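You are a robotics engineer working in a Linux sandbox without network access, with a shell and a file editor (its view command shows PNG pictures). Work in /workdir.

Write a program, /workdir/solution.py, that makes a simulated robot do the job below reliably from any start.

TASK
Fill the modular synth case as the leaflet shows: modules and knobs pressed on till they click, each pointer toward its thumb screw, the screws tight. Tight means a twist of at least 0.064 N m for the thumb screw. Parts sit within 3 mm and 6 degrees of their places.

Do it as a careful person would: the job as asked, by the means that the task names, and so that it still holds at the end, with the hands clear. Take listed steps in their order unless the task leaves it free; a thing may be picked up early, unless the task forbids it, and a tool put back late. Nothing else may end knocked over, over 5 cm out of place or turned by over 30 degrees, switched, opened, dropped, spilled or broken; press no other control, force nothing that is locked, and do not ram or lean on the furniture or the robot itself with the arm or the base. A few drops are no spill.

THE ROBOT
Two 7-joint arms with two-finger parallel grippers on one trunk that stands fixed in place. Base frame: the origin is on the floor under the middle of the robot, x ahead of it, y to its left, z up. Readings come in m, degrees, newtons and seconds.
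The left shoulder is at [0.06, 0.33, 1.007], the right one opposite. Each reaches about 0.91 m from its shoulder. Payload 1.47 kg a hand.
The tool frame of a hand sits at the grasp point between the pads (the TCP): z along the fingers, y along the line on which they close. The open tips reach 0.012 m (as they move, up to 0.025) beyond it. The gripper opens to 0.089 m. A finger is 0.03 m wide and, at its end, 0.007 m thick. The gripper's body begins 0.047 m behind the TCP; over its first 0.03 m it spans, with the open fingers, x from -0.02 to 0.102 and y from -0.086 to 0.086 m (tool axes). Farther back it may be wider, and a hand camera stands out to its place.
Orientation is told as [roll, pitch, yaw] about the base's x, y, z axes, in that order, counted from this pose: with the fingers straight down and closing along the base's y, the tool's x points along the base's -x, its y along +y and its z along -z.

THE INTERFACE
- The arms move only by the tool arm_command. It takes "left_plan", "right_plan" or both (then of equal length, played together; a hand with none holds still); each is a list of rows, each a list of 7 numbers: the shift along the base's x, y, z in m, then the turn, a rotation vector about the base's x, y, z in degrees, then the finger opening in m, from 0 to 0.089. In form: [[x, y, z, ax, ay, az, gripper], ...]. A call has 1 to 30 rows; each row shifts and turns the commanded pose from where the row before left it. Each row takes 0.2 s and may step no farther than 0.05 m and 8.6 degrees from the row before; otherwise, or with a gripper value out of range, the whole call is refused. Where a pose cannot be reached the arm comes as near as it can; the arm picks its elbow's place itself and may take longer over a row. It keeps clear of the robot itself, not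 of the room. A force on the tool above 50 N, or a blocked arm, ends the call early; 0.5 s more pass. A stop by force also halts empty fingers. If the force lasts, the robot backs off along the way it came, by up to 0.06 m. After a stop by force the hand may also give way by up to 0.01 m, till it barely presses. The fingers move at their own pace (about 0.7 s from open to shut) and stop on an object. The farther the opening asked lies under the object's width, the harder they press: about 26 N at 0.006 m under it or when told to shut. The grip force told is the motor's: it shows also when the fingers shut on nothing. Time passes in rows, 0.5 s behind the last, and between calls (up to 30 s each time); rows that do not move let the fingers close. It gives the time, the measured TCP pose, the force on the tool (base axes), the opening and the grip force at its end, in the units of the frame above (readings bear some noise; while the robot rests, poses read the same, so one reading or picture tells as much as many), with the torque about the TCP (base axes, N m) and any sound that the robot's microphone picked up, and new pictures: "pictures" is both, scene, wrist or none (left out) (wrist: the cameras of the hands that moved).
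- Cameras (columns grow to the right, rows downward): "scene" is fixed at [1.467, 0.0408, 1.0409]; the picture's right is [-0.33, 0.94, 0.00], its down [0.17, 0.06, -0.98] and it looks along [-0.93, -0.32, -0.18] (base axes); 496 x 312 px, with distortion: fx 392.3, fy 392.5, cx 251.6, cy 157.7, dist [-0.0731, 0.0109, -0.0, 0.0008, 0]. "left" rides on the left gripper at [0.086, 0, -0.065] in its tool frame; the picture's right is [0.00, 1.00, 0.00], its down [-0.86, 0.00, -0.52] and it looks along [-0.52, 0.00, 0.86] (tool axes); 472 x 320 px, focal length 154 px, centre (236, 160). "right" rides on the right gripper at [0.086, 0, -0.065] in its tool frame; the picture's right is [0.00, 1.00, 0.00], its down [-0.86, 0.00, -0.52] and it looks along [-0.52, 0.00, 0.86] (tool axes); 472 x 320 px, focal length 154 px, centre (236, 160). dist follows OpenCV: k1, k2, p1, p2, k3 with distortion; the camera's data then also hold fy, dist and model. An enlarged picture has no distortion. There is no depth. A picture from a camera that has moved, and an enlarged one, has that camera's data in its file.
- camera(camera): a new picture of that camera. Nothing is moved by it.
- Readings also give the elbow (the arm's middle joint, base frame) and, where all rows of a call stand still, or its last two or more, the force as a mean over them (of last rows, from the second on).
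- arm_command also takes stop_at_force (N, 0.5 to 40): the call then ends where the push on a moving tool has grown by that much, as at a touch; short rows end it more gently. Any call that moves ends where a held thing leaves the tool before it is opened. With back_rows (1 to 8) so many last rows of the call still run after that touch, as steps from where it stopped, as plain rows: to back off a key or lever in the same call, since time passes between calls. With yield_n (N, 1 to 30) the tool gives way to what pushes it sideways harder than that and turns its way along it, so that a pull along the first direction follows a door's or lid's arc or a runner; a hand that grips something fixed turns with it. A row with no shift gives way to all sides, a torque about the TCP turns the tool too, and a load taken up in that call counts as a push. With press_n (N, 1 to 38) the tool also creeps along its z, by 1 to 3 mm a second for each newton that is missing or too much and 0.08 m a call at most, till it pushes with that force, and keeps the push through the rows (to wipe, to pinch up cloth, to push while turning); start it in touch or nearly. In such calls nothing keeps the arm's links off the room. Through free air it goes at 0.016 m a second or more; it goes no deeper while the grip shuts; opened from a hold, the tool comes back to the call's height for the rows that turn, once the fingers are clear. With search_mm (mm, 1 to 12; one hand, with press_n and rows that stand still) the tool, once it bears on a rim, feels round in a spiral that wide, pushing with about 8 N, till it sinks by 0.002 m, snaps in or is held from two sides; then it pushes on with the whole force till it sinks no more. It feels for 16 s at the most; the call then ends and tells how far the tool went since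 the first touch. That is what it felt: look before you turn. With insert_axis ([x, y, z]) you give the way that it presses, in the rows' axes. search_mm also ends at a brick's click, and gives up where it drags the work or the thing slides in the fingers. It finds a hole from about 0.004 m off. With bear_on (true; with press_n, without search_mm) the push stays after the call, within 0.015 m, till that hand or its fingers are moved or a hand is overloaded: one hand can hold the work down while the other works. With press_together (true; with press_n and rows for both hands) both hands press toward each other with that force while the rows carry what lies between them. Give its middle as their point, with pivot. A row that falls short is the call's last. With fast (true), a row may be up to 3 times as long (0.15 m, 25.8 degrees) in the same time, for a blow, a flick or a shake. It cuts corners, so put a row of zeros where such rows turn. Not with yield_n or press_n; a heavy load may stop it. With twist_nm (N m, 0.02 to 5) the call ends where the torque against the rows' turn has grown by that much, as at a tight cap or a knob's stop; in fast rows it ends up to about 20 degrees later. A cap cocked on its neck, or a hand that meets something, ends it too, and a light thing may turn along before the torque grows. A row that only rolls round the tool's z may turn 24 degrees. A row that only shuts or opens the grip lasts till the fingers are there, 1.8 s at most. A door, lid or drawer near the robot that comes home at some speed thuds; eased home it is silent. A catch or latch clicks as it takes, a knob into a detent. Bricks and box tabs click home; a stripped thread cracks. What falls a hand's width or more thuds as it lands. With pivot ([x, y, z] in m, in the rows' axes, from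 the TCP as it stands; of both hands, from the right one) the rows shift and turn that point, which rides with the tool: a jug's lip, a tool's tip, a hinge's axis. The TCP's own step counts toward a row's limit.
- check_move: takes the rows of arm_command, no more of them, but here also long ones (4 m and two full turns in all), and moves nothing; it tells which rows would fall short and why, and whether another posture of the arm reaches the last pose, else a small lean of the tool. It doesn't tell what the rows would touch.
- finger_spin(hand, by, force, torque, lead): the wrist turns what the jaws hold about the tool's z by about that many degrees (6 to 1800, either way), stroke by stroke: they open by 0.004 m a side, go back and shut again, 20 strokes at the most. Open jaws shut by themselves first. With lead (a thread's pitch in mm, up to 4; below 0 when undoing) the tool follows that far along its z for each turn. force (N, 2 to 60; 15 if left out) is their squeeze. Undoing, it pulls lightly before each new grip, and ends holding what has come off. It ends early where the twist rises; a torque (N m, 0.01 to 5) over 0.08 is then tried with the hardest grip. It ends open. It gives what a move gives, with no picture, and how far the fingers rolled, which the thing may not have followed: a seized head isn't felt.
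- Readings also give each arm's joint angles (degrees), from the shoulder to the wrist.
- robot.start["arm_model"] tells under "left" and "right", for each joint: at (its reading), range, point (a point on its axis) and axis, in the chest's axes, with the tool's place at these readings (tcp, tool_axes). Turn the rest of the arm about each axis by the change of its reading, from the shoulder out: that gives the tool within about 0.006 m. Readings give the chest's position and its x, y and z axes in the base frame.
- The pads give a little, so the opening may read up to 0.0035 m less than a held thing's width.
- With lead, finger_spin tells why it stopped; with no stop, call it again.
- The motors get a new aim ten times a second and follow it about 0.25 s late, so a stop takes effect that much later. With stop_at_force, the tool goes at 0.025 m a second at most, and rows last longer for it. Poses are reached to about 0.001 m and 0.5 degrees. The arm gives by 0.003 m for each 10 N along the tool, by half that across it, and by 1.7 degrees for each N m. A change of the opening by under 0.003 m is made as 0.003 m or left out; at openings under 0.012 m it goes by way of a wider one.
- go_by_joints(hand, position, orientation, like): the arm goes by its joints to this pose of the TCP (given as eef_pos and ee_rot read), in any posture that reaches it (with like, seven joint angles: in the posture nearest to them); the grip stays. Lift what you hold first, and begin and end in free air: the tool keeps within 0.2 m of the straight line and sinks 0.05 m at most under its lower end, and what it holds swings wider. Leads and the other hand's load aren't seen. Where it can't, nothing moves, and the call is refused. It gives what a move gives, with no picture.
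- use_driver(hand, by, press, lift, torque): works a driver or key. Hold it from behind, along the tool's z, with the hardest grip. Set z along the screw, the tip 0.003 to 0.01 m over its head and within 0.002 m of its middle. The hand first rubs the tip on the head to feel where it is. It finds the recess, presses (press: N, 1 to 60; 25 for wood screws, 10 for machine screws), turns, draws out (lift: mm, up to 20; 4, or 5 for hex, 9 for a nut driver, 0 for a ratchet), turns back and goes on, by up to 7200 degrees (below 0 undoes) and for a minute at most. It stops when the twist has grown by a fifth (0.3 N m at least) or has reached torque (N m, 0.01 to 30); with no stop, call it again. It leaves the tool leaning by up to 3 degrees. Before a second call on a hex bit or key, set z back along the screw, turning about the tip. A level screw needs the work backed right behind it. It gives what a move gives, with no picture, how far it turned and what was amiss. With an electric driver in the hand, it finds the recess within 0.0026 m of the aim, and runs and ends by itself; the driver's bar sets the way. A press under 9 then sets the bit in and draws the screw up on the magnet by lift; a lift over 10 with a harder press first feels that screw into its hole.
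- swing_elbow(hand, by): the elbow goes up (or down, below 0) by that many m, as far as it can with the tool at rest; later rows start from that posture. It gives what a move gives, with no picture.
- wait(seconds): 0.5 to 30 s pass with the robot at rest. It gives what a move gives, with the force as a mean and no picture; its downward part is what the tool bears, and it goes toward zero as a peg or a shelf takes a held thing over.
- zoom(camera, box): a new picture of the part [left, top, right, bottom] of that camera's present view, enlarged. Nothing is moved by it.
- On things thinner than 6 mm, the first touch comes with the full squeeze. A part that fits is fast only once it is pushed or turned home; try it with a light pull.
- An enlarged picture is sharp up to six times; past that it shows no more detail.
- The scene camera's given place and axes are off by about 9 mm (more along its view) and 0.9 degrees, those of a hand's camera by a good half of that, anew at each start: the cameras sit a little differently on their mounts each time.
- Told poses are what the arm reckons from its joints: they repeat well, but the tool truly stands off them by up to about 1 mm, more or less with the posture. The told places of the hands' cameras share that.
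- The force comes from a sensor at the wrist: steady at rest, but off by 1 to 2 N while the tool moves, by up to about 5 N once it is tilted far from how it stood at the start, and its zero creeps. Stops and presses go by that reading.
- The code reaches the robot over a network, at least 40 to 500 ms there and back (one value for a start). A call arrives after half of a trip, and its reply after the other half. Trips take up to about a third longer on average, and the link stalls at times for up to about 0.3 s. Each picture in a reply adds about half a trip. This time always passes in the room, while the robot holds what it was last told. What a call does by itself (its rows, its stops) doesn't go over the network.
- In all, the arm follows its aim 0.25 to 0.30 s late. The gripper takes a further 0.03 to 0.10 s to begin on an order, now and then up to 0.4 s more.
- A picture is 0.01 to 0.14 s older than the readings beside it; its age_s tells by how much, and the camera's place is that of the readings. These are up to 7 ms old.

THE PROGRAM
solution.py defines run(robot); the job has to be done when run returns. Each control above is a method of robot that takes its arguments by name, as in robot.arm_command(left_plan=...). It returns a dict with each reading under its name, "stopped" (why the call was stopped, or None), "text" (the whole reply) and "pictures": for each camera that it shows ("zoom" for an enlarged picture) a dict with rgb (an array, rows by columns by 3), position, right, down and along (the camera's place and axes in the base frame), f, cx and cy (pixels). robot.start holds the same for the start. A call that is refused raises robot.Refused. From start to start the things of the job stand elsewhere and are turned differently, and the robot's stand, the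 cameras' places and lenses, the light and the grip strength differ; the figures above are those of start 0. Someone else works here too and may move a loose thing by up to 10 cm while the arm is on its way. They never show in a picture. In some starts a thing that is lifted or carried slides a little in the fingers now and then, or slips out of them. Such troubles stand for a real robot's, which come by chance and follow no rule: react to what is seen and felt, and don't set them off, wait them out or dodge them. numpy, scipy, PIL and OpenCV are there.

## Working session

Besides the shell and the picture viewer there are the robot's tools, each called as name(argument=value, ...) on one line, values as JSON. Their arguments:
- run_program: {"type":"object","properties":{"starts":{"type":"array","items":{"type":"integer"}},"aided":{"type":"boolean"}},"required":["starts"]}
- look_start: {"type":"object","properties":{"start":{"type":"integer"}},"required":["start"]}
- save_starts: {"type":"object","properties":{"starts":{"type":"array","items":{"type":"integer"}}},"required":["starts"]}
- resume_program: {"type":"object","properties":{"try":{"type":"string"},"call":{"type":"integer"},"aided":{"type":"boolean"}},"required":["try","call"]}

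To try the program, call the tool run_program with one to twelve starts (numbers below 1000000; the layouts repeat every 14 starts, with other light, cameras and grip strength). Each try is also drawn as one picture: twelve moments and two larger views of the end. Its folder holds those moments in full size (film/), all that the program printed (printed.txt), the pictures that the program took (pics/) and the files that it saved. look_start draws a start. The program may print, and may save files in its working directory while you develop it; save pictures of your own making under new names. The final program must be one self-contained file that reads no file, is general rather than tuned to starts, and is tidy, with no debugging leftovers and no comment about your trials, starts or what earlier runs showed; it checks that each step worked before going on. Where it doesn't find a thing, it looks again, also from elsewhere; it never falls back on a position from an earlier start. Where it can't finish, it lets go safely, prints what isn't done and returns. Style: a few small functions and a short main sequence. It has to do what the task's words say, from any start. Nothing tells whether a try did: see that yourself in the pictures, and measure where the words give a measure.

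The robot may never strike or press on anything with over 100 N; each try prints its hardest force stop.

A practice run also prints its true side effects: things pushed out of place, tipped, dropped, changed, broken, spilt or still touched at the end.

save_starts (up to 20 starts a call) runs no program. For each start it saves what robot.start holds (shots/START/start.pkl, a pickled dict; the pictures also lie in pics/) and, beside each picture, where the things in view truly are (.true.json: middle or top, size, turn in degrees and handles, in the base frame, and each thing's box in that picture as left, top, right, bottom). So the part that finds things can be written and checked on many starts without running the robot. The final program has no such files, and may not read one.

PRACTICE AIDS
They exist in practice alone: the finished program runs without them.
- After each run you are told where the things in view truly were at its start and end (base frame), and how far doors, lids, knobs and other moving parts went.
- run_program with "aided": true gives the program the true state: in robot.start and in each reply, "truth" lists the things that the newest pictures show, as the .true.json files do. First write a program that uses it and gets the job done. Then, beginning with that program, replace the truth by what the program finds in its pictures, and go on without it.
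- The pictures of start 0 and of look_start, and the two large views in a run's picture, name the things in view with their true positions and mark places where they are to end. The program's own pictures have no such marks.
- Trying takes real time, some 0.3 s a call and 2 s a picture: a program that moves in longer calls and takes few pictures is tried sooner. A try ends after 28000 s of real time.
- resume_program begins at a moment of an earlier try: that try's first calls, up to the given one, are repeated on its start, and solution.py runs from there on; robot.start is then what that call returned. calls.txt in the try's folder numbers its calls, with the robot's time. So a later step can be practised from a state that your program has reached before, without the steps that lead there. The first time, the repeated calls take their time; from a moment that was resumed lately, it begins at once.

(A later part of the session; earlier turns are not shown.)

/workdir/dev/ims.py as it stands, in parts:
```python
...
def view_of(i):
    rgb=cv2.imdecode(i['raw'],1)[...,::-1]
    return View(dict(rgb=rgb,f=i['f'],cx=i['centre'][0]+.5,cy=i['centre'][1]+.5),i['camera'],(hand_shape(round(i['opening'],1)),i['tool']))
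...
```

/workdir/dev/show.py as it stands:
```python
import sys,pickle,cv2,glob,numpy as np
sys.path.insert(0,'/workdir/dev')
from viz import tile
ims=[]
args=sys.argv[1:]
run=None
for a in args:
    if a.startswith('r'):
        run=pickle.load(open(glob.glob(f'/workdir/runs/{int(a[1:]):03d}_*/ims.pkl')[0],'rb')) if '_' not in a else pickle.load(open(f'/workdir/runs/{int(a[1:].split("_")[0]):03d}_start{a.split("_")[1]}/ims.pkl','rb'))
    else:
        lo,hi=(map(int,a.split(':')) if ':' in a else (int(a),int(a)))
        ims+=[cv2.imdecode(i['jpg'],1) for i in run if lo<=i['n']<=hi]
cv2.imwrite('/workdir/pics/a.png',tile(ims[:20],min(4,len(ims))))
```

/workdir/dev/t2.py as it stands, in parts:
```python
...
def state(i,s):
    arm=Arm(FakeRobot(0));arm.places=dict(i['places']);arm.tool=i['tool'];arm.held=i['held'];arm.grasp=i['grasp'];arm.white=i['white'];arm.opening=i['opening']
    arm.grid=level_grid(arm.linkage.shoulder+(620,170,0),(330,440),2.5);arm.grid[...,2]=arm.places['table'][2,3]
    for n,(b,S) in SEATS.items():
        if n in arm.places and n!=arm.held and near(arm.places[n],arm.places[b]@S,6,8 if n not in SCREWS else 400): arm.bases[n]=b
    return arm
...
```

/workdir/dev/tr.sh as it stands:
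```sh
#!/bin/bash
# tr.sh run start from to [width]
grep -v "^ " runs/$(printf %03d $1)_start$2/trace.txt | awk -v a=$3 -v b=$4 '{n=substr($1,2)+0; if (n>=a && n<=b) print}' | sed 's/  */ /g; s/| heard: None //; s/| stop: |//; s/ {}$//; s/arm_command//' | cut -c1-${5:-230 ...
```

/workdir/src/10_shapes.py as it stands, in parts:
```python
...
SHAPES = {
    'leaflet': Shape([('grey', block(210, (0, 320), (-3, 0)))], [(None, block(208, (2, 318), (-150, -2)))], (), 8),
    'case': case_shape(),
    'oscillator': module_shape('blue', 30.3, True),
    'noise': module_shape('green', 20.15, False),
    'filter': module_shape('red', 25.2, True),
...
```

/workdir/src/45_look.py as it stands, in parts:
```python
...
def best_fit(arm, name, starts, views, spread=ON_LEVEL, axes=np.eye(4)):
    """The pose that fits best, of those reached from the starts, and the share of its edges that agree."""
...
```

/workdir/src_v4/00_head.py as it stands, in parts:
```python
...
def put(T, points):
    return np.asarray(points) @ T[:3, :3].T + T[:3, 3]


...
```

run_program(starts=[14,16,17,20,22,25,32,37])

```text
start 14: the program ran to its end; ended at 432 s after 246 calls; force stops 0; side effects: none; picture: runs/027_start14/film.png
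truly, at the start (base frame, m): modular synth case middle [0.758, -0.198, 0.752], turned -63.0 degrees; oscillator module middle [0.587, -0.245, 0.756], turned -178.0 degrees; noise module middle [0.921, -0.282, 0.756], turned 174.0 degrees; filter module middle [0.479, -0.23, 0.756], turned -155.0 degrees; thumb screw middle [0.628, -0.421, 0.738], turned -29.0 degrees; thumb screw middle [0.679, -0.392, 0.738], turned 66.0 degrees; thumb screw middle [0.578, -0.42, 0.738], turned 106.0 degrees; blue knob middle [0.499, -0.454, 0.738], turned 6.0 degrees; red knob middle [0.422, -0.411, 0.738], turned -91.0 degrees; screw block middle [0.525, -0.372, 0.738], turned 180.0 degrees; modular synth leaflet middle [0.693, -0.582, 0.863], turned -180.0 degrees
truly, at the end (base frame, m): modular synth case middle [0.759, -0.198, 0.752], turned -63.0 degrees; oscillator module middle [0.738, -0.157, 0.764], turned -63.0 degrees; noise module middle [0.761, -0.202, 0.764], turned -63.0 degrees; filter module middle [0.773, -0.256, 0.781], turned -140.0 degrees; thumb screw middle [0.628, -0.421, 0.738], turned -29.0 degrees; thumb screw middle [0.679, -0.392, 0.738], turned 66.0 degrees; thumb screw middle [0.578, -0.42, 0.738], turned 106.0 degrees; blue knob middle [0.499, -0.454, 0.738], turned 6.0 degrees; red knob middle [0.422, -0.411, 0.738], turned -91.0 degrees; screw block middle [0.525, -0.372, 0.738], turned 180.0 degrees
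Stopped, as the fingers missed the filter. Not done: filter, screw 1, screw 2, screw 3, blue knob, red knob
{'oscillator': [-0.1, -0.1, -0.3], 'noise': [-0.1, 0.3, -0.5]}
troubles: ['[98] DROP noise', '[98] dropped', '[155] DROP filter', '[155] dropped', '[173] the fingers missed the filter', '[186] the fingers missed the filter', '[200] the fingers missed the filter', '[213] the fingers missed the filter', '[226] the fingers missed the filter', '[239] the fingers missed the filter'] clock 432.4 calls 246

start 16: the program ran to its end; ended at 2980 s after 1251 calls; force stops 0; side effects: none; picture: runs/027_start16/film.png
truly, at the start (base frame, m): modular synth case middle [0.776, -0.121, 0.752], turned -180.0 degrees; oscillator module middle [0.617, 0.033, 0.756], turned -167.0 degrees; noise module middle [0.74, -0.263, 0.75], turned 90.0 degrees; filter module middle [0.502, 0.093, 0.756], turned -146.0 degrees; thumb screw middle [0.502, -0.28, 0.738], turned 21.0 degrees; thumb screw middle [0.606, -0.133, 0.738], turned -29.0 degrees; thumb screw middle [0.44, -0.231, 0.738], turned 97.0 degrees; blue knob middle [0.608, -0.268, 0.738], turned 128.0 degrees; red knob middle [0.57, -0.082, 0.738], turned 95.0 degrees; screw block middle [0.525, -0.222, 0.738], turned 180.0 degrees; modular synth leaflet middle [0.709, -0.43, 0.863], turned 179.0 degrees
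truly, at the end (base frame, m): modular synth case middle [0.714, -0.146, 0.752], turned 171.0 degrees; oscillator module middle [0.759, -0.153, 0.764], turned 172.0 degrees; noise module middle [0.709, -0.145, 0.764], turned 172.0 degrees; filter module middle [0.664, -0.138, 0.764], turned 171.0 degrees; thumb screw middle [0.7, -0.2, 0.773], turned 52.0 degrees; thumb screw middle [0.75, -0.208, 0.773], turned -162.0 degrees; thumb screw middle [0.655, -0.193, 0.773], turned 131.0 degrees; blue knob middle [0.601, -0.29, 0.738], turned 128.0 degrees; red knob middle [0.57, -0.082, 0.738], turned 95.0 degrees; screw block middle [0.526, -0.222, 0.738], turned 180.0 degrees; modular synth leaflet middle [0.709, -0.43, 0.863], turned 179.0 degrees
Stopped, as the blue knob was taken anew too often. Not done: blue knob, red knob
{'oscillator': [-0.3, -0.2, 0.4], 'noise': [-0.1, -0.2, -0.5], 'filter': [0.2, -0.0, -0.5], 'screw 1': [-0.1, -0.2, -0.0], 'screw 2': [1.8, 0.1, 0.0], 'screw 3': [0.8, -0.8, 0.0]}
troubles: ['[185] DROP screw 1', '[185] dropped', '[223] the screw 1 is no longer where it was', '[326] DROP screw 2', '[326] dropped', '[370] a move was stopped in row 8 : the held thing left the tool', '[609] DROP screw 3', '[609] dropped', '[794] the blue knob was taken anew too often', '[869] the blue knob was taken anew too often', '[944] the blue knob was taken anew too often', '[1021] the blue knob was taken anew too often', '[1095] the blue knob was taken anew too often', '[1170] the blue knob was taken anew too often', '[1245] the blue knob was taken anew too often'] clock 2980.1 calls 1251

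start 17: the program ran to its end; ended at 2234 s after 852 calls; force stops 0; side effects: none; picture: runs/027_start17/film.png
truly, at the start (base frame, m): modular synth case middle [0.741, -0.107, 0.752], turned 2.0 degrees; oscillator module middle [0.569, -0.068, 0.756], turned -177.0 degrees; noise module middle [0.71, -0.235, 0.75], turned 87.0 degrees; filter module middle [0.489, -0.065, 0.756], turned -176.0 degrees; thumb screw middle [0.832, -0.312, 0.738], turned -153.0 degrees; thumb screw middle [0.56, -0.341, 0.738], turned -165.0 degrees; thumb screw middle [0.471, -0.328, 0.738], turned -176.0 degrees; blue knob middle [0.441, -0.37, 0.738], turned 97.0 degrees; red knob middle [0.722, -0.298, 0.738], turned 63.0 degrees; modular synth leaflet middle [0.69, -0.484, 0.863], turned 180.0 degrees; screw block middle [0.525, -0.272, 0.738], turned 180.0 degrees
truly, at the end (base frame, m): modular synth case middle [0.665, -0.125, 0.752], turned 0.0 degrees; oscillator module middle [0.619, -0.125, 0.764], turned 0.0 degrees; noise module middle [0.67, -0.125, 0.764], turned 1.0 degrees; filter module middle [0.716, -0.124, 0.764], turned 0.0 degrees; thumb screw middle [0.715, -0.068, 0.773], turned 67.0 degrees; thumb screw middle [0.619, -0.069, 0.773], turned -50.0 degrees; thumb screw middle [0.67, -0.069, 0.773], turned 95.0 degrees; blue knob middle [0.619, -0.107, 0.781], turned 0.0 degrees; red knob middle [0.716, -0.106, 0.781], turned 0.0 degrees; screw block middle [0.525, -0.272, 0.738], turned -180.0 degrees; modular synth leaflet middle [0.691, -0.486, 0.863], turned -179.0 degrees
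{'oscillator': [0.1, -0.3, -0.0], 'noise': [0.3, -0.0, -0.2], 'filter': [0.0, 0.0, 0.2], 'screw 1': [-0.1, 0.2, -0.2], 'screw 2': [0.3, 0.9, 0.3], 'screw 3': [1.4, 0.3, 0.1], 'blue knob': [0.6, 1.0, -0.6], 'red knob': [0.6, -0.4, 0.3]}
troubles: ['[180] DROP screw 1', '[180] dropped', '[247] the hand met something on its way to the screw 1', '[529] DROP screw 3', '[529] dropped', '[700] DROP blue knob', '[700] dropped', '[770] DROP red knob', '[770] dropped', '[788] the fingers did not get the red knob'] clock 2234.0 calls 852

start 20: the program ran to its end; ended at 1552 s after 599 calls; force stops 0; side effects: none; picture: runs/027_start20/film.png
truly, at the start (base frame, m): modular synth case middle [0.748, -0.2, 0.752], turned -168.0 degrees; oscillator module middle [0.553, -0.169, 0.756], turned 177.0 degrees; noise module middle [0.929, -0.27, 0.756], turned 180.0 degrees; filter module middle [0.491, 0.006, 0.756], turned 157.0 degrees; thumb screw middle [0.532, -0.349, 0.738], turned -129.0 degrees; thumb screw middle [0.578, -0.329, 0.738], turned 161.0 degrees; thumb screw middle [0.718, -0.078, 0.738], turned -29.0 degrees; blue knob middle [0.703, -0.348, 0.738], turned -123.0 degrees; red knob middle [0.419, -0.259, 0.738], turned 69.0 degrees; screw block middle [0.525, -0.272, 0.738], turned 180.0 degrees; modular synth leaflet middle [0.69, -0.484, 0.863], turned 180.0 degrees
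truly, at the end (base frame, m): modular synth case middle [0.703, -0.161, 0.752], turned -170.0 degrees; oscillator module middle [0.748, -0.153, 0.764], turned -170.0 degrees; noise module middle [0.698, -0.162, 0.764], turned -170.0 degrees; filter module middle [0.653, -0.17, 0.764], turned -169.0 degrees; thumb screw middle [0.708, -0.217, 0.773], turned 117.0 degrees; thumb screw middle [0.758, -0.208, 0.773], turned 98.0 degrees; thumb screw middle [0.663, -0.225, 0.773], turned 93.0 degrees; blue knob middle [0.751, -0.171, 0.781], turned -170.0 degrees; red knob middle [0.657, -0.188, 0.781], turned -167.0 degrees; screw block middle [0.525, -0.273, 0.738], turned -180.0 degrees; modular synth leaflet middle [0.69, -0.484, 0.863], turned 180.0 degrees
{'oscillator': [-0.1, 0.2, -0.4], 'noise': [-0.3, 0.1, 0.1], 'filter': [0.4, -0.2, 0.2], 'screw 1': [1.1, 0.2, -0.1], 'screw 2': [-0.3, -0.4, 0.1], 'screw 3': [0.9, -0.2, -0.0], 'blue knob': [0.9, -0.1, -0.4], 'red knob': [-0.6, 0.7, 1.3]}
troubles: ['[198] DROP screw 2', '[198] dropped', '[483] DROP blue knob', '[483] dropped', '[554] DROP red knob', '[554] dropped'] clock 1552.3 calls 599

start 22: the program ran to its end; ended at 570 s after 276 calls; force stops 0; side effects: none; picture: runs/027_start22/film.png
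truly, at the start (base frame, m): modular synth case middle [0.726, -0.079, 0.752], turned 77.0 degrees; oscillator module middle [0.583, -0.073, 0.756], turned 176.0 degrees; noise module middle [0.87, -0.296, 0.75], turned 112.0 degrees; filter module middle [0.458, -0.156, 0.756], turned 170.0 degrees; thumb screw middle [0.556, 0.036, 0.738], turned 178.0 degrees; thumb screw middle [0.632, -0.282, 0.738], turned -8.0 degrees; thumb screw middle [0.761, -0.349, 0.738], turned -48.0 degrees; blue knob middle [0.726, -0.268, 0.738], turned 171.0 degrees; red knob middle [0.626, -0.339, 0.738], turned 124.0 degrees; modular synth leaflet middle [0.7, -0.484, 0.863], turned 180.0 degrees; screw block middle [0.525, -0.272, 0.738], turned 180.0 degrees
truly, at the end (base frame, m): modular synth case middle [0.726, -0.079, 0.752], turned 77.0 degrees; oscillator module middle [0.716, -0.124, 0.765], turned 77.0 degrees; noise module middle [0.618, -0.023, 0.75], turned 163.0 degrees; filter module middle [0.458, -0.156, 0.756], turned 170.0 degrees; thumb screw middle [0.556, 0.036, 0.738], turned 178.0 degrees; thumb screw middle [0.632, -0.282, 0.738], turned -8.0 degrees; thumb screw middle [0.761, -0.349, 0.738], turned -48.0 degrees; blue knob middle [0.726, -0.268, 0.738], turned 171.0 degrees; red knob middle [0.626, -0.339, 0.738], turned 124.0 degrees; screw block middle [0.525, -0.272, 0.738], turned 180.0 degrees; modular synth leaflet middle [0.7, -0.484, 0.863], turned 180.0 degrees
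Stopped, as the noise is no longer where it was. Not done: noise, filter, screw 1, screw 2, screw 3, blue knob, red knob
{'oscillator': [-0.1, 0.1, 0.2]}
troubles: ['[40] the oscillator is no longer where it was', '[96] the noise is no longer where it was', '[116] the hand met something on its way to the noise', '[131] the hand met something on its way to the noise', '[147] the hand met something on its way to the noise', '[165] the hand met something on its way to the noise', '[246] DROP noise', '[246] dropped', '[268] the noise is no longer where it was'] clock 570.3 calls 276

start 25: the program ran to its end; ended at 3032 s after 1532 calls; force stops 0; side effects: module screw1 on the floor; picture: runs/027_start25/film.png
truly, at the start (base frame, m): modular synth case middle [0.687, -0.316, 0.752], turned 88.0 degrees; oscillator module middle [0.671, -0.089, 0.756], turned -177.0 degrees; noise module middle [0.882, -0.22, 0.75], turned 51.0 degrees; filter module middle [0.545, -0.163, 0.756], turned -179.0 degrees; thumb screw middle [0.432, -0.412, 0.738], turned 162.0 degrees; thumb screw middle [0.498, -0.425, 0.738], turned 116.0 degrees; thumb screw middle [0.552, -0.31, 0.738], turned -13.0 degrees; blue knob middle [0.545, -0.431, 0.738], turned -17.0 degrees; red knob middle [0.546, -0.272, 0.738], turned 171.0 degrees; screw block middle [0.525, -0.372, 0.738], turned 180.0 degrees; modular synth leaflet middle [0.705, -0.57, 0.863], turned 178.0 degrees
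truly, at the end (base frame, m): modular synth case middle [0.686, -0.316, 0.752], turned 88.0 degrees; oscillator module middle [0.685, -0.362, 0.765], turned 88.0 degrees; noise module middle [0.686, -0.311, 0.765], turned 88.0 degrees; filter module middle [0.688, -0.265, 0.764], turned 88.0 degrees; thumb screw middle [0.308, -0.448, 0.008], turned 160.0 degrees; thumb screw middle [0.629, -0.36, 0.773], turned 78.0 degrees; thumb screw middle [0.632, -0.264, 0.773], turned 153.0 degrees; blue knob middle [0.545, -0.431, 0.738], turned -17.0 degrees; red knob middle [0.546, -0.272, 0.738], turned 171.0 degrees; screw block middle [0.561, -0.349, 0.738], turned -177.0 degrees
Stopped, as the screw 2 was not found. Not done: screw 2, blue knob, red knob
{'oscillator': [0.2, -0.0, 0.3], 'noise': [0.4, 0.1, -0.0], 'filter': [0.1, 0.5, 0.1], 'screw 1': [0.6, -0.1, 0.4], 'screw 3': [0.3, -0.8, 0.3]}
troubles: ['[44] DROP oscillator', '[44] dropped', '[190] a move was stopped in row 6 : the held thing left the tool', '[290] DROP screw 2', '[290] dropped', '[351] the screw 2 was not found', '[410] the screw 2 was not found', '[471] the screw 2 was not found', '[532] the screw 2 was not found', '[593] the screw 2 was not found', '[652] the screw 2 was not found', '[674] DROP screw 3', '[674] dropped', '[785] DROP screw 1', '[785] dropped', '[948] the hand did not get to its place', '[1017] a move was stopped in row 9 : the held thing left the tool', '[1177] the screw 2 was not found', '[1234] the screw 2 was not found', '[1291] the screw 2 was not found', '[1348] the screw 2 was not found', '[1407] the screw 2 was not found', '[1466] the screw 2 was not found', '[1526] the screw 2 was not found'] clock 3032.4 calls 1532

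start 32: the program ran to its end; ended at 2717 s after 1420 calls; force stops 0; side effects: none; picture: runs/027_start32/film.png
truly, at the start (base frame, m): modular synth case middle [0.701, -0.111, 0.752], turned -88.0 degrees; oscillator module middle [0.571, -0.017, 0.756], turned -7.0 degrees; noise module middle [0.87, -0.128, 0.75], turned -143.0 degrees; filter module middle [0.455, -0.067, 0.756], turned -179.0 degrees; thumb screw middle [0.416, -0.309, 0.738], turned 3.0 degrees; thumb screw middle [0.444, -0.227, 0.738], turned 63.0 degrees; thumb screw middle [0.594, -0.159, 0.738], turned -13.0 degrees; blue knob middle [0.555, -0.234, 0.738], turned -62.0 degrees; red knob middle [0.601, -0.246, 0.738], turned -94.0 degrees; screw block middle [0.525, -0.172, 0.738], turned 180.0 degrees; modular synth leaflet middle [0.69, -0.384, 0.863], turned 180.0 degrees
truly, at the end (base frame, m): modular synth case middle [0.666, -0.117, 0.752], turned -71.0 degrees; oscillator module middle [0.652, -0.074, 0.764], turned -71.0 degrees; noise module middle [0.668, -0.122, 0.764], turned -70.0 degrees; filter module middle [0.683, -0.165, 0.764], turned -71.0 degrees; thumb screw middle [0.416, -0.309, 0.738], turned 3.0 degrees; thumb screw middle [0.721, -0.104, 0.773], turned 85.0 degrees; thumb screw middle [0.704, -0.056, 0.773], turned 106.0 degrees; blue knob middle [0.555, -0.234, 0.738], turned -62.0 degrees; red knob middle [0.601, -0.246, 0.738], turned -94.0 degrees; screw block middle [0.525, -0.173, 0.738], turned 180.0 degrees; modular synth leaflet middle [0.689, -0.394, 0.863], turned -178.0 degrees
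Stopped, as the screw 3 was not found. Not done: screw 3, blue knob, red knob
{'oscillator': [0.2, 0.1, -0.3], 'noise': [-0.4, -0.3, -0.3], 'filter': [0.0, -0.1, -0.2], 'screw 1': [1.0, -0.5, -0.1], 'screw 2': [0.6, 0.2, 0.1]}
troubles: ['[132] a move was stopped in row 6 : the arm was blocked (forearm on something outside)', '[180] DROP noise', '[180] dropped', '[199] the noise is no longer where it was', '[302] DROP filter', '[302] dropped', '[516] the screw 3 was not found', '[578] the screw 3 was not found', '[643] the screw 3 was not found', '[706] the screw 3 was not found', '[771] the screw 3 was not found', '[834] the screw 3 was not found', '[899] the screw 3 was not found', '[1046] the screw 3 was not found', '[1108] the screw 3 was not found', '[1168] the screw 3 was not found', '[1230] the screw 3 was not found', '[1290] the screw 3 was not found', '[1354] the screw 3 was not found', '[1414] the screw 3 was not found'] clock 2716.4 calls 1420

start 37: the program ran to its end; ended at 992 s after 409 calls; force stops 0; side effects: none; picture: runs/027_start37/film.png
truly, at the start (base frame, m): modular synth case middle [0.738, -0.286, 0.752], turned 180.0 degrees; oscillator module middle [0.566, -0.255, 0.756], turned -180.0 degrees; noise module middle [0.919, -0.25, 0.75], turned 6.0 degrees; filter module middle [0.493, -0.234, 0.756], turned -179.0 degrees; thumb screw middle [0.731, -0.411, 0.738], turned 6.0 degrees; thumb screw middle [0.664, -0.411, 0.738], turned -109.0 degrees; thumb screw middle [0.536, -0.44, 0.738], turned -113.0 degrees; blue knob middle [0.615, -0.442, 0.738], turned 61.0 degrees; red knob middle [0.698, -0.061, 0.738], turned -40.0 degrees; screw block middle [0.525, -0.372, 0.738], turned 180.0 degrees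; modular synth leaflet middle [0.688, -0.578, 0.863], turned 178.0 degrees
truly, at the end (base frame, m): modular synth case middle [0.738, -0.286, 0.752], turned 180.0 degrees; oscillator module middle [0.545, -0.271, 0.757], turned -9.0 degrees; noise module middle [0.919, -0.25, 0.75], turned 6.0 degrees; filter module middle [0.491, -0.234, 0.756], turned 178.0 degrees; thumb screw middle [0.731, -0.411, 0.738], turned 6.0 degrees; thumb screw middle [0.664, -0.411, 0.738], turned -109.0 degrees; thumb screw middle [0.536, -0.44, 0.738], turned -113.0 degrees; blue knob middle [0.615, -0.442, 0.738], turned 61.0 degrees; red knob middle [0.698, -0.061, 0.738], turned -40.0 degrees; screw block middle [0.525, -0.372, 0.738], turned 180.0 degrees
Stopped, as the oscillator is no longer where it was. Not done: oscillator, noise, filter, screw 1, screw 2, screw 3, blue knob, red knob
None
troubles: ['[46] DROP oscillator', '[46] dropped', '[103] the oscillator was not found', '[161] the oscillator was not found', '[223] the oscillator is no longer where it was', '[282] the oscillator was not found', '[340] the oscillator was not found', '[402] the oscillator is no longer where it was'] clock 992.0 calls 409
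```

```bash
cd /workdir && dev/tr.sh 27 16 715 760 170 | grep -v "let_go\|yield" | head -24; echo; dev/tr.sh 27 22 88 135 200 | grep -v "let_go\|yield\|locate\|snap_on" | grep -v "^\[1[01][0-9] t[0-9]*\] fit [0-9]* noise 0.[0-4]"| head -30
```

```text
[715 t1767] * finger_spin {'hand': 'right', 'by': 1800, 'lead': 0.7, 'torque': 0.1} | stop: the twist at the wrist rose to the torque asked for F [-0.3, -0.1, -0.1] T [0.
[718 t1771] sits_well screw 3 q [12. 35. 1. 93. -1. 52. 17.]
[718 t1771] locate case q [12. 35. 1. 93. -1. 52. 17.]
[721 t1774] fit 200 case 0.91 [ 713.3 -145.8 750.8] d [-0.5 -0.1 0.2 0. -0. 0.2]
[721 t1774] locate screw 3 q [ 11. 20. 6. 109. -3. 36. 2.]
[723 t1776] fit 201 screw 3 0.72 [ 654.8 -193.8 771. ] d [ 0.8 -0.8 0.1 0. 0. 0. ]
[723 t1776] snap_on blue knob q [ 9. 12. 4. 125. -2. 28. 2.]
[723 t1776] locate case q [ 9. 12. 4. 125. -2. 28. 2.]
[725 t1778] fit 202 case 0.92 [ 713.4 -145.8 750.6] d [ 0.2 0.1 -0.3 -0. 0. -0.1]
[725 t1778] locate blue knob q [ 10. 20. 6. 110. -3. 36. 2.]
[727 t1782] fit 203 blue knob 0.96 [ 606.4 -276.3 737.3] d [ -3.4 -9. -0.2 0. 0. -28.9]
[727 t1782] plan blue knob none
[727 t1782] tow blue knob q [ 4. 6. 2. 138. 0. 20. -0.]
[732 t1800] *  {'stop_at_force': 3} | stop: stopped in row 4 : touch F [0.0, -0.2, 0.9] T [0.03, 0.02, 0.01] p [0.6063, -0.2757, 0.7712] w 0.0 q [4.3, 30.6, 1.4, 109.8, -
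[736 t1806] locate blue knob q [ 2. 27. 1. 112. -1. 42. -2.]
[739 t1809] fit 204 blue knob 0.91 [ 601.5 -298. 737.3] d [-1. -7.2 -0.1 -0. -0. 0.1]
[739 t1809] plan blue knob none
[739 t1809] tow blue knob q [ 3. 5. 1. 140. -1. 20. 1.]
[745 t1828] *  {'stop_at_force': 3} | stop: stopped in row 4 : touch F [-0.2, -0.2, 0.2] T [0.06, -0.03, 0.0] p [0.6014, -0.2972, 0.7713] w 0.0 q [2.6, 29.6, 0.9, 111.7, 
[746 t1831] *  {'stop_at_force': 20} | stop: F [0.5, -2.1, 5.4] T [0.0, 0.01, 0.01] p [0.5959, -0.2745, 0.7712] w 0.0 q [4.9, 29.1, 1.1, 112.4, -0.9, 38.2, 3.2]
[749 t1834] locate blue knob q [ 5. 26. 1. 112. -1. 41. 3.]
[752 t1838] fit 205 blue knob 0.96 [ 598.4 -281.6 737.4] d [ 0.7 1.9 0.1 0. -0. -1. ]
[752 t1838] plan blue knob none
[752 t1838] tow blue knob q [ 4. 4. 1. 140. -0. 20. 0.]

[90 t196] SWING [ 15. 60. -25. 55. 28. 51. 109.] [ 3. 57. -1. 56. 3. 48. 119.] dev 8.0 room 42.0 leaf 72.0
[90 t198] * go_by_joints {} | stop: F [0.0, 0.8, 0.2] T [-0.12, 0.0, -0.03] p [0.8322, -0.2913, 0.8498] w 0.0351 q [3.9, 57.5, -2.6, 55.5, 4.9, 48.2, 118.6]
[96 t208] fit 104 noise 0.50 [ 864. -297.9 749.2] d [ 0.4 -0.4 0.1 0. -0. -0.2]
[96 t208] !! TROUBLE the noise is no longer where it was
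[96 t208] recover q [ 7. 65. -9. 53. 14. 43. 153.]
[106 t225] SWING [ -2. 28. 26. 100. -18. 41. 12.] [ 21. 26. 0. 100. 0. 39. -0.] dev 7.0 room 79.0 leaf 124.0
[106 t227] * go_by_joints {} | stop: F [0.1, 1.5, 0.5] T [-0.22, 0.04, -0.04] p [0.6528, -0.1063, 0.8914] w 0.0505 q [20.2, 25.6, 0.5, 100.4, -0.3, 39.1, 0.3]
[107 t227] fit 105 case 0.95 [726.5 -78.5 751.4] d [-0.4 -0. 0.2 0. 0. -0. ]
[109 t231] fit 106 noise 0.79 [ 870.5 -294.5 749.3] d [ 6.9 3. 0.3 -68. 165.9 -15.7]
[109 t231] plan noise w32 c0.46 t25@12 > t25@-11 table [581.4 -50. 762.1] False 2.4s
[115 t244] fit 107 noise 0.65 [ 869.8 -295.7 749.3] d [-0.7 -1.2 0. 0. 0. -0.3]
[116 t247] *  {'stop_at_force': 3} | stop: stopped in row 4 : touch F [-0.2, 1.2, 0.7] T [-0.19, 0.04, -0.08] p [0.8723, -0.2799, 0.7857] w 0.0413 q [1.7, 72.6, 2.6, 41.5, 2.7, 40.6, -23.1]
[116 t247] !! TROUBLE the hand met something on its way to the noise
[116 t247] recover q [ 2. 73. 3. 42. 3. 41. -23.]
[124 t258] fit 108 case 0.96 [726.5 -78.8 751.3] d [-0. -0.2 -0.1 -0. 0. 0. ]
[126 t262] fit 109 noise 0.76 [ 871. -294.5 749.2] d [ 1.2 1.2 -0.1 0. 0. 0.1]
[126 t262] plan noise w32 c0.46 t30@14 > t30@-129 table [579.3 -73.4 762.2] False 3.9s
[130 t272] fit 110 noise 0.62 [ 870. -295.4 749.3] d [-0.9 -0.9 0.1 0. 0. 0. ]
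[131 t274] *  {'stop_at_force': 3} | stop: stopped in row 4 : touch F [0.1, 1.1, 0.8] T [-0.18, 0.1, -0.08] p [0.8735, -0.2798, 0.7864] w 0.0413 q [0.4, 68.0, 4.6, 52.5, 3.7, 29.6, -25.1]
[131 t274] !! TROUBLE the hand met something on its way to the noise
[131 t274] recover q [ 0. 68. 5. 52. 4. 30. -25.]
```

```bash
cd /workdir && dev/tr.sh 27 32 112 133 230 | grep -v "let_go\|yield" | tail -14; echo; dev/tr.sh 27 32 450 517 170 | grep -v "let_go\|yield" | tail -24; grep -h "screw 3" runs/027_start32/trace.txt | head -3 | cut -c1-150
```

```text
[121 t221] fit 112 noise 0.36 [ 647.4 -178.1 788.7] d [ 88.3 -101.4 40.1 0.3 -0.2 93.9]
[121 t221] fit 113 noise 0.39 [647.7 -79.3 788.5] d [ 88.6 -2.6 39.9 -119.4 124.5 -10.7]
[121 t221] fit 114 noise 0.33 [ 754.3 -147.7 788.7] d [ 195.2 -71. 40.2 -112.6 -131.7 11.9]
[121 t221] fit 115 noise 0.36 [ 724.9 -194. 788.6] d [ 165.8 -117.3 40.1 -0.5 -0.1 -177.9]
[121 t221] fit 116 noise 0.36 [ 755.4 -112.8 788.7] d [196.4 -36.1 40.1 -0.2 -0.3 -95.9]
[121 t221] fit 117 noise 0.38 [689.7 -27.4 788.7] d [130.6 49.3 40.1 -4. 178.8 -15.7]
[124 t244] fit 118 noise 0.64 [558.8 -77.6 748.7] d [-1.2 -0.2 -0.3 -0. -0. 2. ]
[127 t250] fit 119 noise 0.51 [559.3 -77.7 748.8] d [-0.7 -0.3 -0.2 -0. 0. 2.1]
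[127 t250] fit 120 noise 0.56 [559. -77.2 747.4] d [-0.9 0.2 -1.6 2.8 0.3 2. ]
[129 t258] fit 121 noise 0.84 [559.4 -77.4 748.7] d [-28. 2.5 -0.3 3.5 179.1 -15.7]
[129 t258] plan noise w12 c0.45 t60@90 > t25@92 case [ 681.4 -124.9 800.5] True 0.6s
[132 t266] *  {} | stop: stopped in row 6 : the arm was blocked (forearm on something outside) F [1.5, -0.5, 1.2] T [-0.09, 0.16, 0.13] p [0.5551, -0.1131, 0.8491] w 0.0213 q [-19.1, 27.9, 29.4, 114.6, 49.6, 51.7, -110.0] {'the ri
[132 t266] !! TROUBLE a move was stopped in row 6 (right hand): the arm was blocked (forearm on something outside); the commanded pose is now the measured one
[132 t266] recover q [ -19. 28. 29. 115. 50. 52. -110.]

[455 t872] locate block q [ 58. 63. -23. 76. -32. 98. 138.]
[460 t881] fit 234 block 1.00 [ 524.8 -172.2 736.8] d [-0.1 0.7 -0.2 -0. -0. -0.1]
[460 t881] locate screw 3 q [ 26. -6. -7. 151. -3. 21. 3.]
[464 t888] SWING [ 33. 78. -40. 43. -26. 43. 89.] [ 23. 75. -10. 39. -59. 51. 97.] dev 13.0 room 44.0 leaf 83.0
[464 t890] * go_by_joints {} | stop: F [0.1, 2.0, 0.6] T [-0.08, 0.11, -0.12] p [0.8714, -0.2029, 0.839] w 0.0248 q [23.2, 74.8, -12.3, 39.1, -56.3, 50.9, 96.2] {'hardest
[465 t890] fit 235 screw 3 0.42 [ 948.2 -277.3 737.2] d [ -11.8 5.1 -0.7 -0. 0. -143.3]
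[468 t895] fit 236 screw 3 0.37 [ 956.1 -281. 737.2] d [-3.9 1.5 -0.7 -0. 0. 40.3]
[468 t895] survey q [ 13. 68. 2. 44. -51. 51. 23.]
[481 t910] SWING [ 14. 13. 28. 101. -11. 33. 7.] [ 39. 12. 0. 101. -0. 32. 0.] dev 4.0 room 66.0 leaf 66.0
[481 t912] * go_by_joints {} | stop: F [1.7, 1.2, 1.1] T [-0.18, 0.28, 0.05] p [0.5733, 0.0856, 1.0622] w 0.0248 q [38.2, 11.7, 0.9, 101.4, -0.1, 31.7, 0.0] {'hardest pre
[487 t926] fit 237 screw 3 0.56 [641. -15.7 776.8] d [ 3.6 11.7 -2.6 113.3 28.3 114.4]
[490 t931] fit 238 screw 3 0.56 [639.4 -17.3 776.8] d [ 2. 10.1 -2.6 81.1 -48.2 52.1]
[493 t936] fit 239 screw 3 0.53 [ 649.5 -211.9 776.8] d [ 2.1 -4.4 -2.6 -96.9 44.2 -94.9]
[496 t940] fit 240 screw 3 0.49 [ 647.4 -199.2 776.8] d [ -0. 8.2 -2.6 39.1 -105. 106.4]
[499 t945] fit 241 screw 3 0.54 [752.6 -22.4 776.9] d [ 2.6 -0. -2.6 -88.6 19.4 20.9]
[502 t950] fit 242 screw 3 0.43 [751.8 -20.4 776.8] d [ 1.8 2. -2.6 -87.3 23.5 16.7]
[506 t958] SWING [ 38. 39. -27. 84. 6. 51. 49.] [ 19. 36. -2. 84. -14. 52. 60.] dev 8.0 room 53.0 leaf 71.0
[506 t959] * go_by_joints {} | stop: F [0.7, 0.6, 0.2] T [-0.08, 0.1, 0.0] p [0.7035, -0.1609, 0.8795] w 0.0248 q [19.7, 36.3, -2.2, 83.7, -13.5, 51.7, 60.0] {'hardest pr
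[507 t959] fit 243 screw 3 0.55 [ 760.1 -195.9 776.8] d [ 0.2 4. -2.6 43.8 96.9 -94.7]
[510 t964] fit 244 screw 3 0.53 [ 760.8 -204.7 776.8] d [ 0.9 -4.8 -2.6 -105. -39.1 106.5]
[513 t969] fit 245 screw 3 0.41 [ 954.4 -281. 739.7] d [ -5.6 1.5 2.6 -37.3 -105. -105.3]
[516 t974] fit 246 screw 3 0.34 [ 956.1 -280.8 737.2] d [-3.8 1.6 0. 0. -0. 40.5]
[516 t974] !! TROUBLE the screw 3 was not found
[516 t974] recover q [ 19. 69. -13. 43. -35. 48. 18.]
[455 t872] stand screw 3 q [ 58.  63. -23.  76. -32.  98. 138.]
[460 t881] locate screw 3 q [ 26.  -6.  -7. 151.  -3.  21.   3.]
[465 t890]   fit 235 screw 3  0.42 [ 948.2 -277.3  737.2] d [ -11.8    5.1   -0.7   -0.     0.  -143.3]
```

```bash
cd /workdir && dev/tr.sh 27 22 78 92 170 | grep "fit" | tail -6; dev/tr.sh 27 32 88 110 170 | grep "fit\|plan" | head -8;  python dev/show.py r27_22 101:110 r27_32 118:121 235 237 245
```

```text
[80 t172] fit 100 case 0.97 [726.8 -78.7 751.5] d [ 0.4 -0. -0.1 -0. -0. -0. ]
[82 t175] fit 101 oscillator 0.86 [ 716.7 -123.2 763.5] d [-0.1 0.1 -0. -0. -0. 0.2]
[84 t177] fit 102 case 0.96 [726.9 -78.5 751.2] d [ 0.1 0.2 -0.3 -0. 0. 0. ]
[86 t182] fit 103 noise 0.73 [ 863.6 -297.5 749. ] d [-1.1 -0.1 -0.2 0. 0. 2.4]
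[89 t175] fit 98 noise held 0.91 [559.4 -74.7 803.3] d [ 0.2 1.1 -1.5 1.1 0.3 0.1]
[103 t195] fit 99 noise 0.66 [558.9 -77.3 748.3] d [-0.1 -0.6 -0.3 0. -0. -0.3]
[106 t201] fit 100 noise 0.49 [559.2 -77.7 748.7] d [ 0.1 -1. 0.1 0.1 -0.3 -0.2]
[106 t201] fit 101 noise 0.67 [558.5 -76.6 750.5] d [-0.6 0.1 2. 1.6 -0.6 -0.1]
```

View /workdir/pics/a.png

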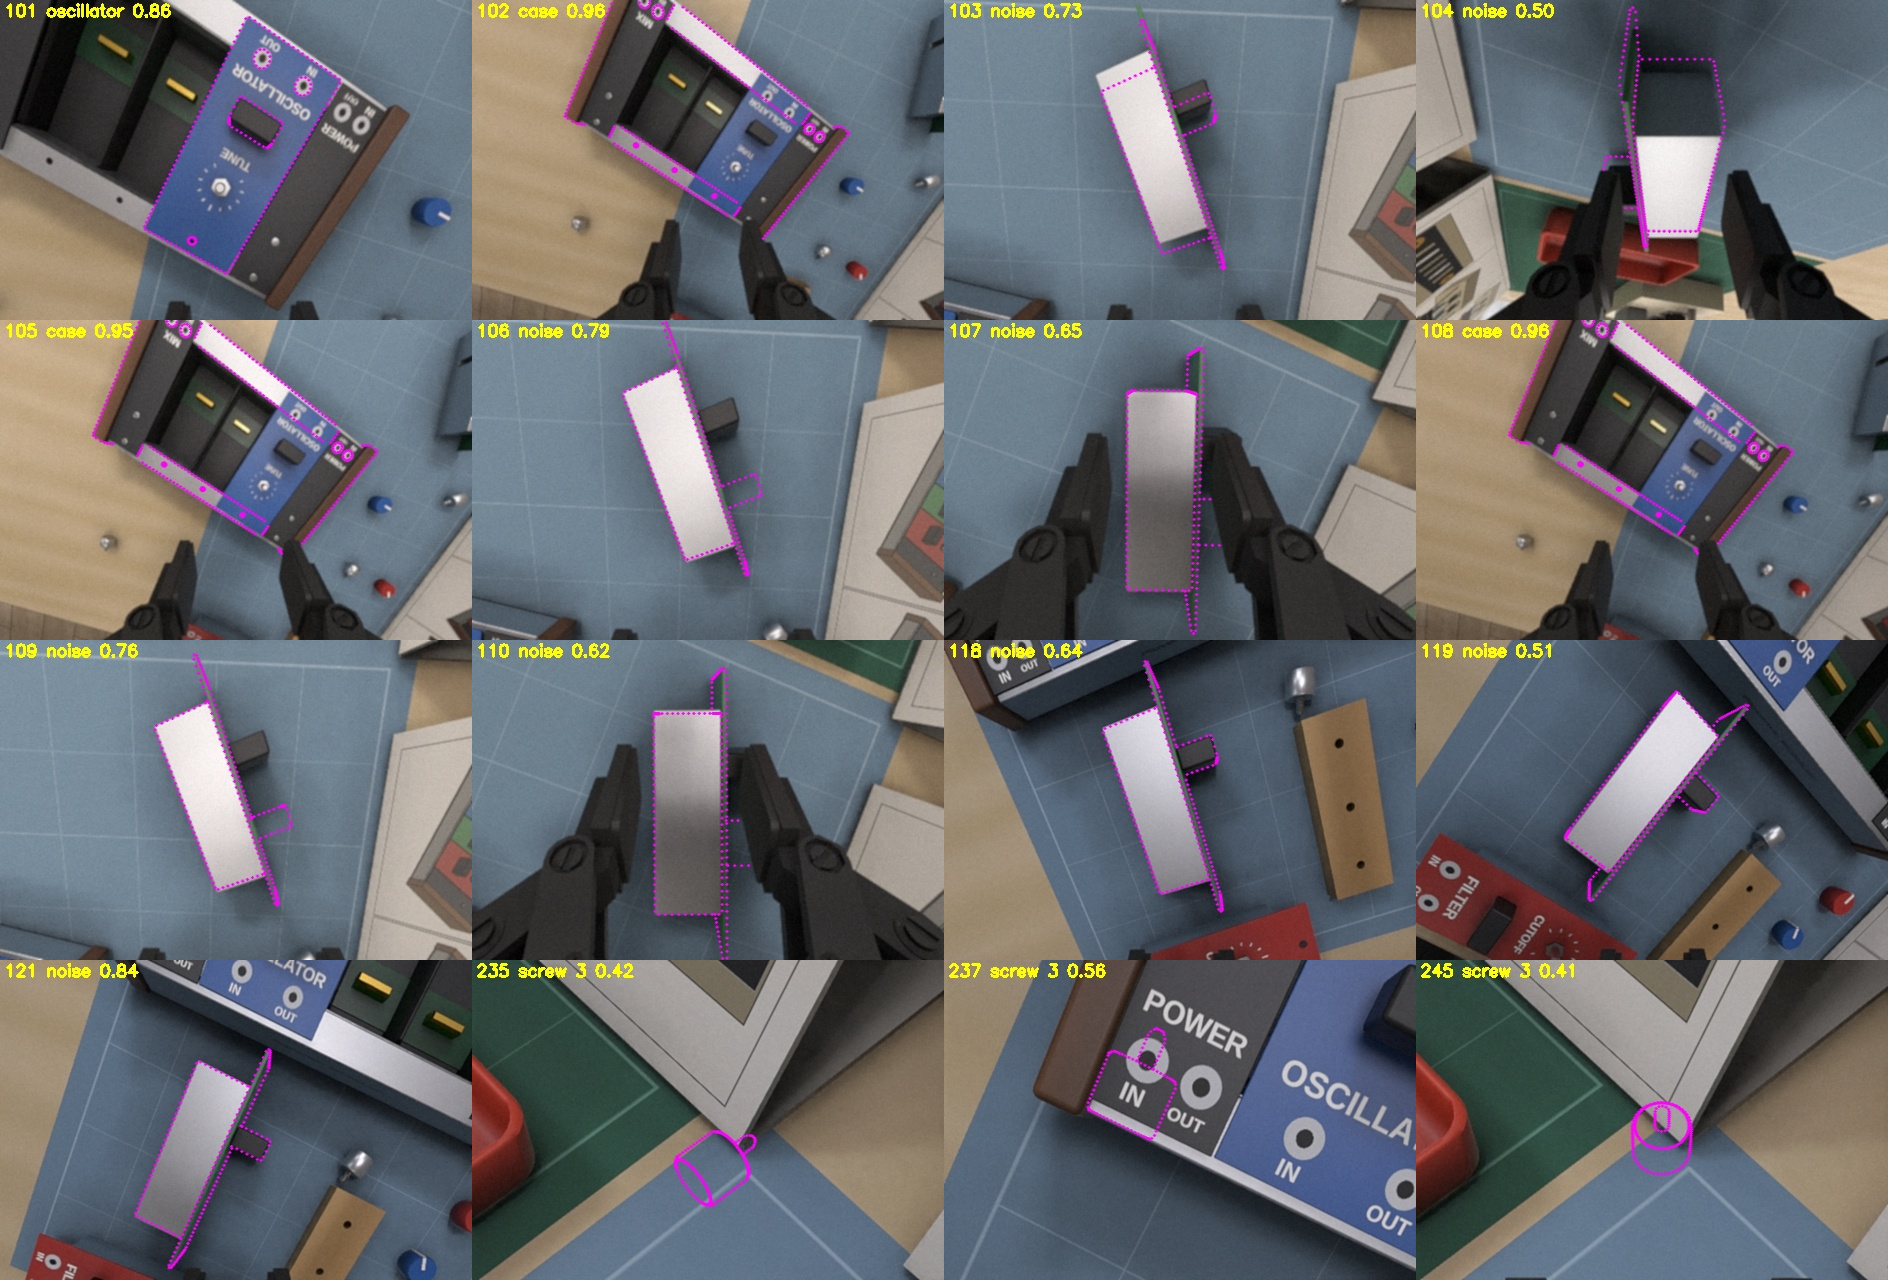

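```bash
cd /workdir && cat > dev/t8.py <<'E'
from t2 import *
for s,n in ((22,103),(22,106),(32,118),(32,119),(32,121)):
    i=ims(27,s)[n];arm=state(i,s);name='noise';v=view_of(i);shape=SHAPES[name]
    ref={22:ims(27,22)[106]['T'],32:ims(27,32)[121]['T']}[s]
    print(s,n)
    for S in i['starts']:
        T,sh=best_fit(arm,name,[S],[v]);m=lambda T:put(inv(ref),put(T,shape.middle))-shape.middle
        print('  ',(inv(ref)@S)[1,1].round(),(inv(ref)@S)[2,2].round(),m(S).round(),m(T).round(1),round(sh,2))
E
cd dev; python t8.py
```

```text
22 103
   -1.0 1.0 [-0. -9.  0.] [-0.2 -7.7  0.2] 0.66
   -1.0 1.0 [-0. -0. -1.] [-0.3 -0.9  0.1] 0.6
   1.0 1.0 [-0. 23.  0.] [-0.2 24.   0.3] 0.59
   -1.0 1.0 [ -0. -15.  -0.] [ -0.1 -15.6   0.1] 0.58
   1.0 1.0 [-0. 12.  0.] [-0.1 13.4  0.3] 0.63
   -1.0 1.0 [-0.  9. -1.] [-0.1  8.4  0.3] 0.7
   1.0 1.0 [-0.  6. -0.] [-0.1  6.2  0.3] 0.69
   1.0 1.0 [-0. -3.  1.] [-0.1 -1.4  0.2] 0.58
   -1.0 1.0 [ 0. -6.  1.] [ 0.3 -7.3  0.2] 0.75
22 106
   -1.0 1.0 [-0. -8. -1.] [-0.1 -7.1 -0.1] 0.71
   -1.0 1.0 [-0. -1. -1.] [-0.3 -1.1 -0.1] 0.72
   -1.0 1.0 [ -0. -14.  -2.] [ -0.2 -11.8  -0.1] 0.66
   1.0 1.0 [-0. 22.  0.] [-0.2 21.9 -0. ] 0.65
   -1.0 1.0 [  0. -12.   3.] [ -0.  -12.3   3. ] 0.4
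   1.0 1.0 [-0. 16. -0.] [-0.2 17.8 -0. ] 0.71
   1.0 1.0 [-0. 10. -1.] [-0.1  9.1 -0.1] 0.66
   1.0 1.0 [-0.  2.  1.] [-0.1 -0.  -0.1] 0.69
   -1.0 1.0 [ 0. -8.  0.] [ 0.6 -7.2 -0.1] 0.75
32 118
   1.0 1.0 [ 0. 10. -1.] [ 0.4 11.2 -1.1] 0.43
   1.0 1.0 [ 0.  0. -1.] [-0.   0.7  0.2] 0.67
   -1.0 1.0 [  0. -28.   1.] [  0.1 -28.6   0.3] 0.62
   1.0 1.0 [ 0. 16. -1.] [ 0.1 16.   0.1] 0.47
   -1.0 1.0 [  0. -20.   1.] [  0.1 -19.9   0.3] 0.52
   1.0 1.0 [  0. -10.  -1.] [-0.  -8.9  0.3] 0.61
   -1.0 1.0 [  0. -12.  -1.] [  0.1 -12.8   0.2] 0.62
   -1.0 1.0 [ 0. -6. -1.] [ 0.3 -6.9 -0.7] 0.42
   1.0 0.0 [ 5. 12. 21.] [ 4.7 12.3 21.3] 0.27
   1.0 0.0 [ 5. 12. 15.] [ 5.3 11.9 14.3] 0.26
   1.0 0.0 [ 4.  8. 25.] [ 4.5  8.6 25.1] 0.36
   -1.0 0.0 [ 7. 24. -9.] [ 7.4 25.1 -9.2] 0.37
   1.0 1.0 [ 0. -1.  0.] [-0.   0.7  0.2] 0.67
32 119
   1.0 1.0 [0. 0. 3.] [0.1 0.1 0.3] 0.52
   -1.0 1.0 [  0. -30.   3.] [  0.4 -30.9   0.8] 0.41
   1.0 1.0 [0. 8. 3.] [0.1 8.2 0.3] 0.37
   -1.0 1.0 [  0. -24.   3.] [  0.2 -24.7   0.9] 0.37
   1.0 1.0 [  0. -10.   3.] [ -0.  -10.9   0.9] 0.44
   -1.0 1.0 [0. 0. 3.] [0.2 0.1 0.3] 0.49
   -1.0 1.0 [  0. -18.   3.] [  0.4 -18.7   0.7] 0.37
   1.0 1.0 [ 0. 14.  3.] [ 0.  14.8  0.4] 0.37
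   1.0 0.0 [  8. -26. -13.] [  7.8 -27.7 -12.9] 0.51
   1.0 0.0 [  8. -20. -13.] [  7.8 -20.2 -12.9] 0.49
   1.0 1.0 [ 0. -1.  0.] [0.1 0.1 0.3] 0.52
32 121
   1.0 1.0 [ 0. -1. -1.] [-0.  -0.3  0. ] 0.8
   -1.0 1.0 [  0. -29.  -1.] [  0.1 -28.5   0.1] 0.64
   -1.0 1.0 [  0. -35.  -1.] [  0.  -37.3   0.1] 0.61
   1.0 1.0 [ 0. -7. -1.] [-0.  -6.4  0. ] 0.61
   -1.0 1.0 [  0. -41.   1.] [  0.1 -40.5   0.1] 0.6
   -1.0 1.0 [  0. -23.  -1.] [ -0.  -22.9   0.1] 0.59
   1.0 1.0 [  0. -43.   1.] [  0.1 -44.5   0.2] 0.58
   1.0 1.0 [  0. -13.  -1.] [ -0.  -12.5   0. ] 0.62
   1.0 0.0 [  8. -41. -14.] [  7.8 -42.8 -17.3] 0.65
   -0.0 0.0 [  5. -55.  14.] [  5.4 -54.2  13.5] 0.36
   -0.0 0.0 [  6. -55.   2.] [  6.4 -54.2   2.2] 0.41
   1.0 0.0 [  8. -35. -12.] [  7.8 -35.3 -13.7] 0.34
   -1.0 1.0 [  0. -28.   2.] [  0.3 -28.2   0.4] 0.57
```

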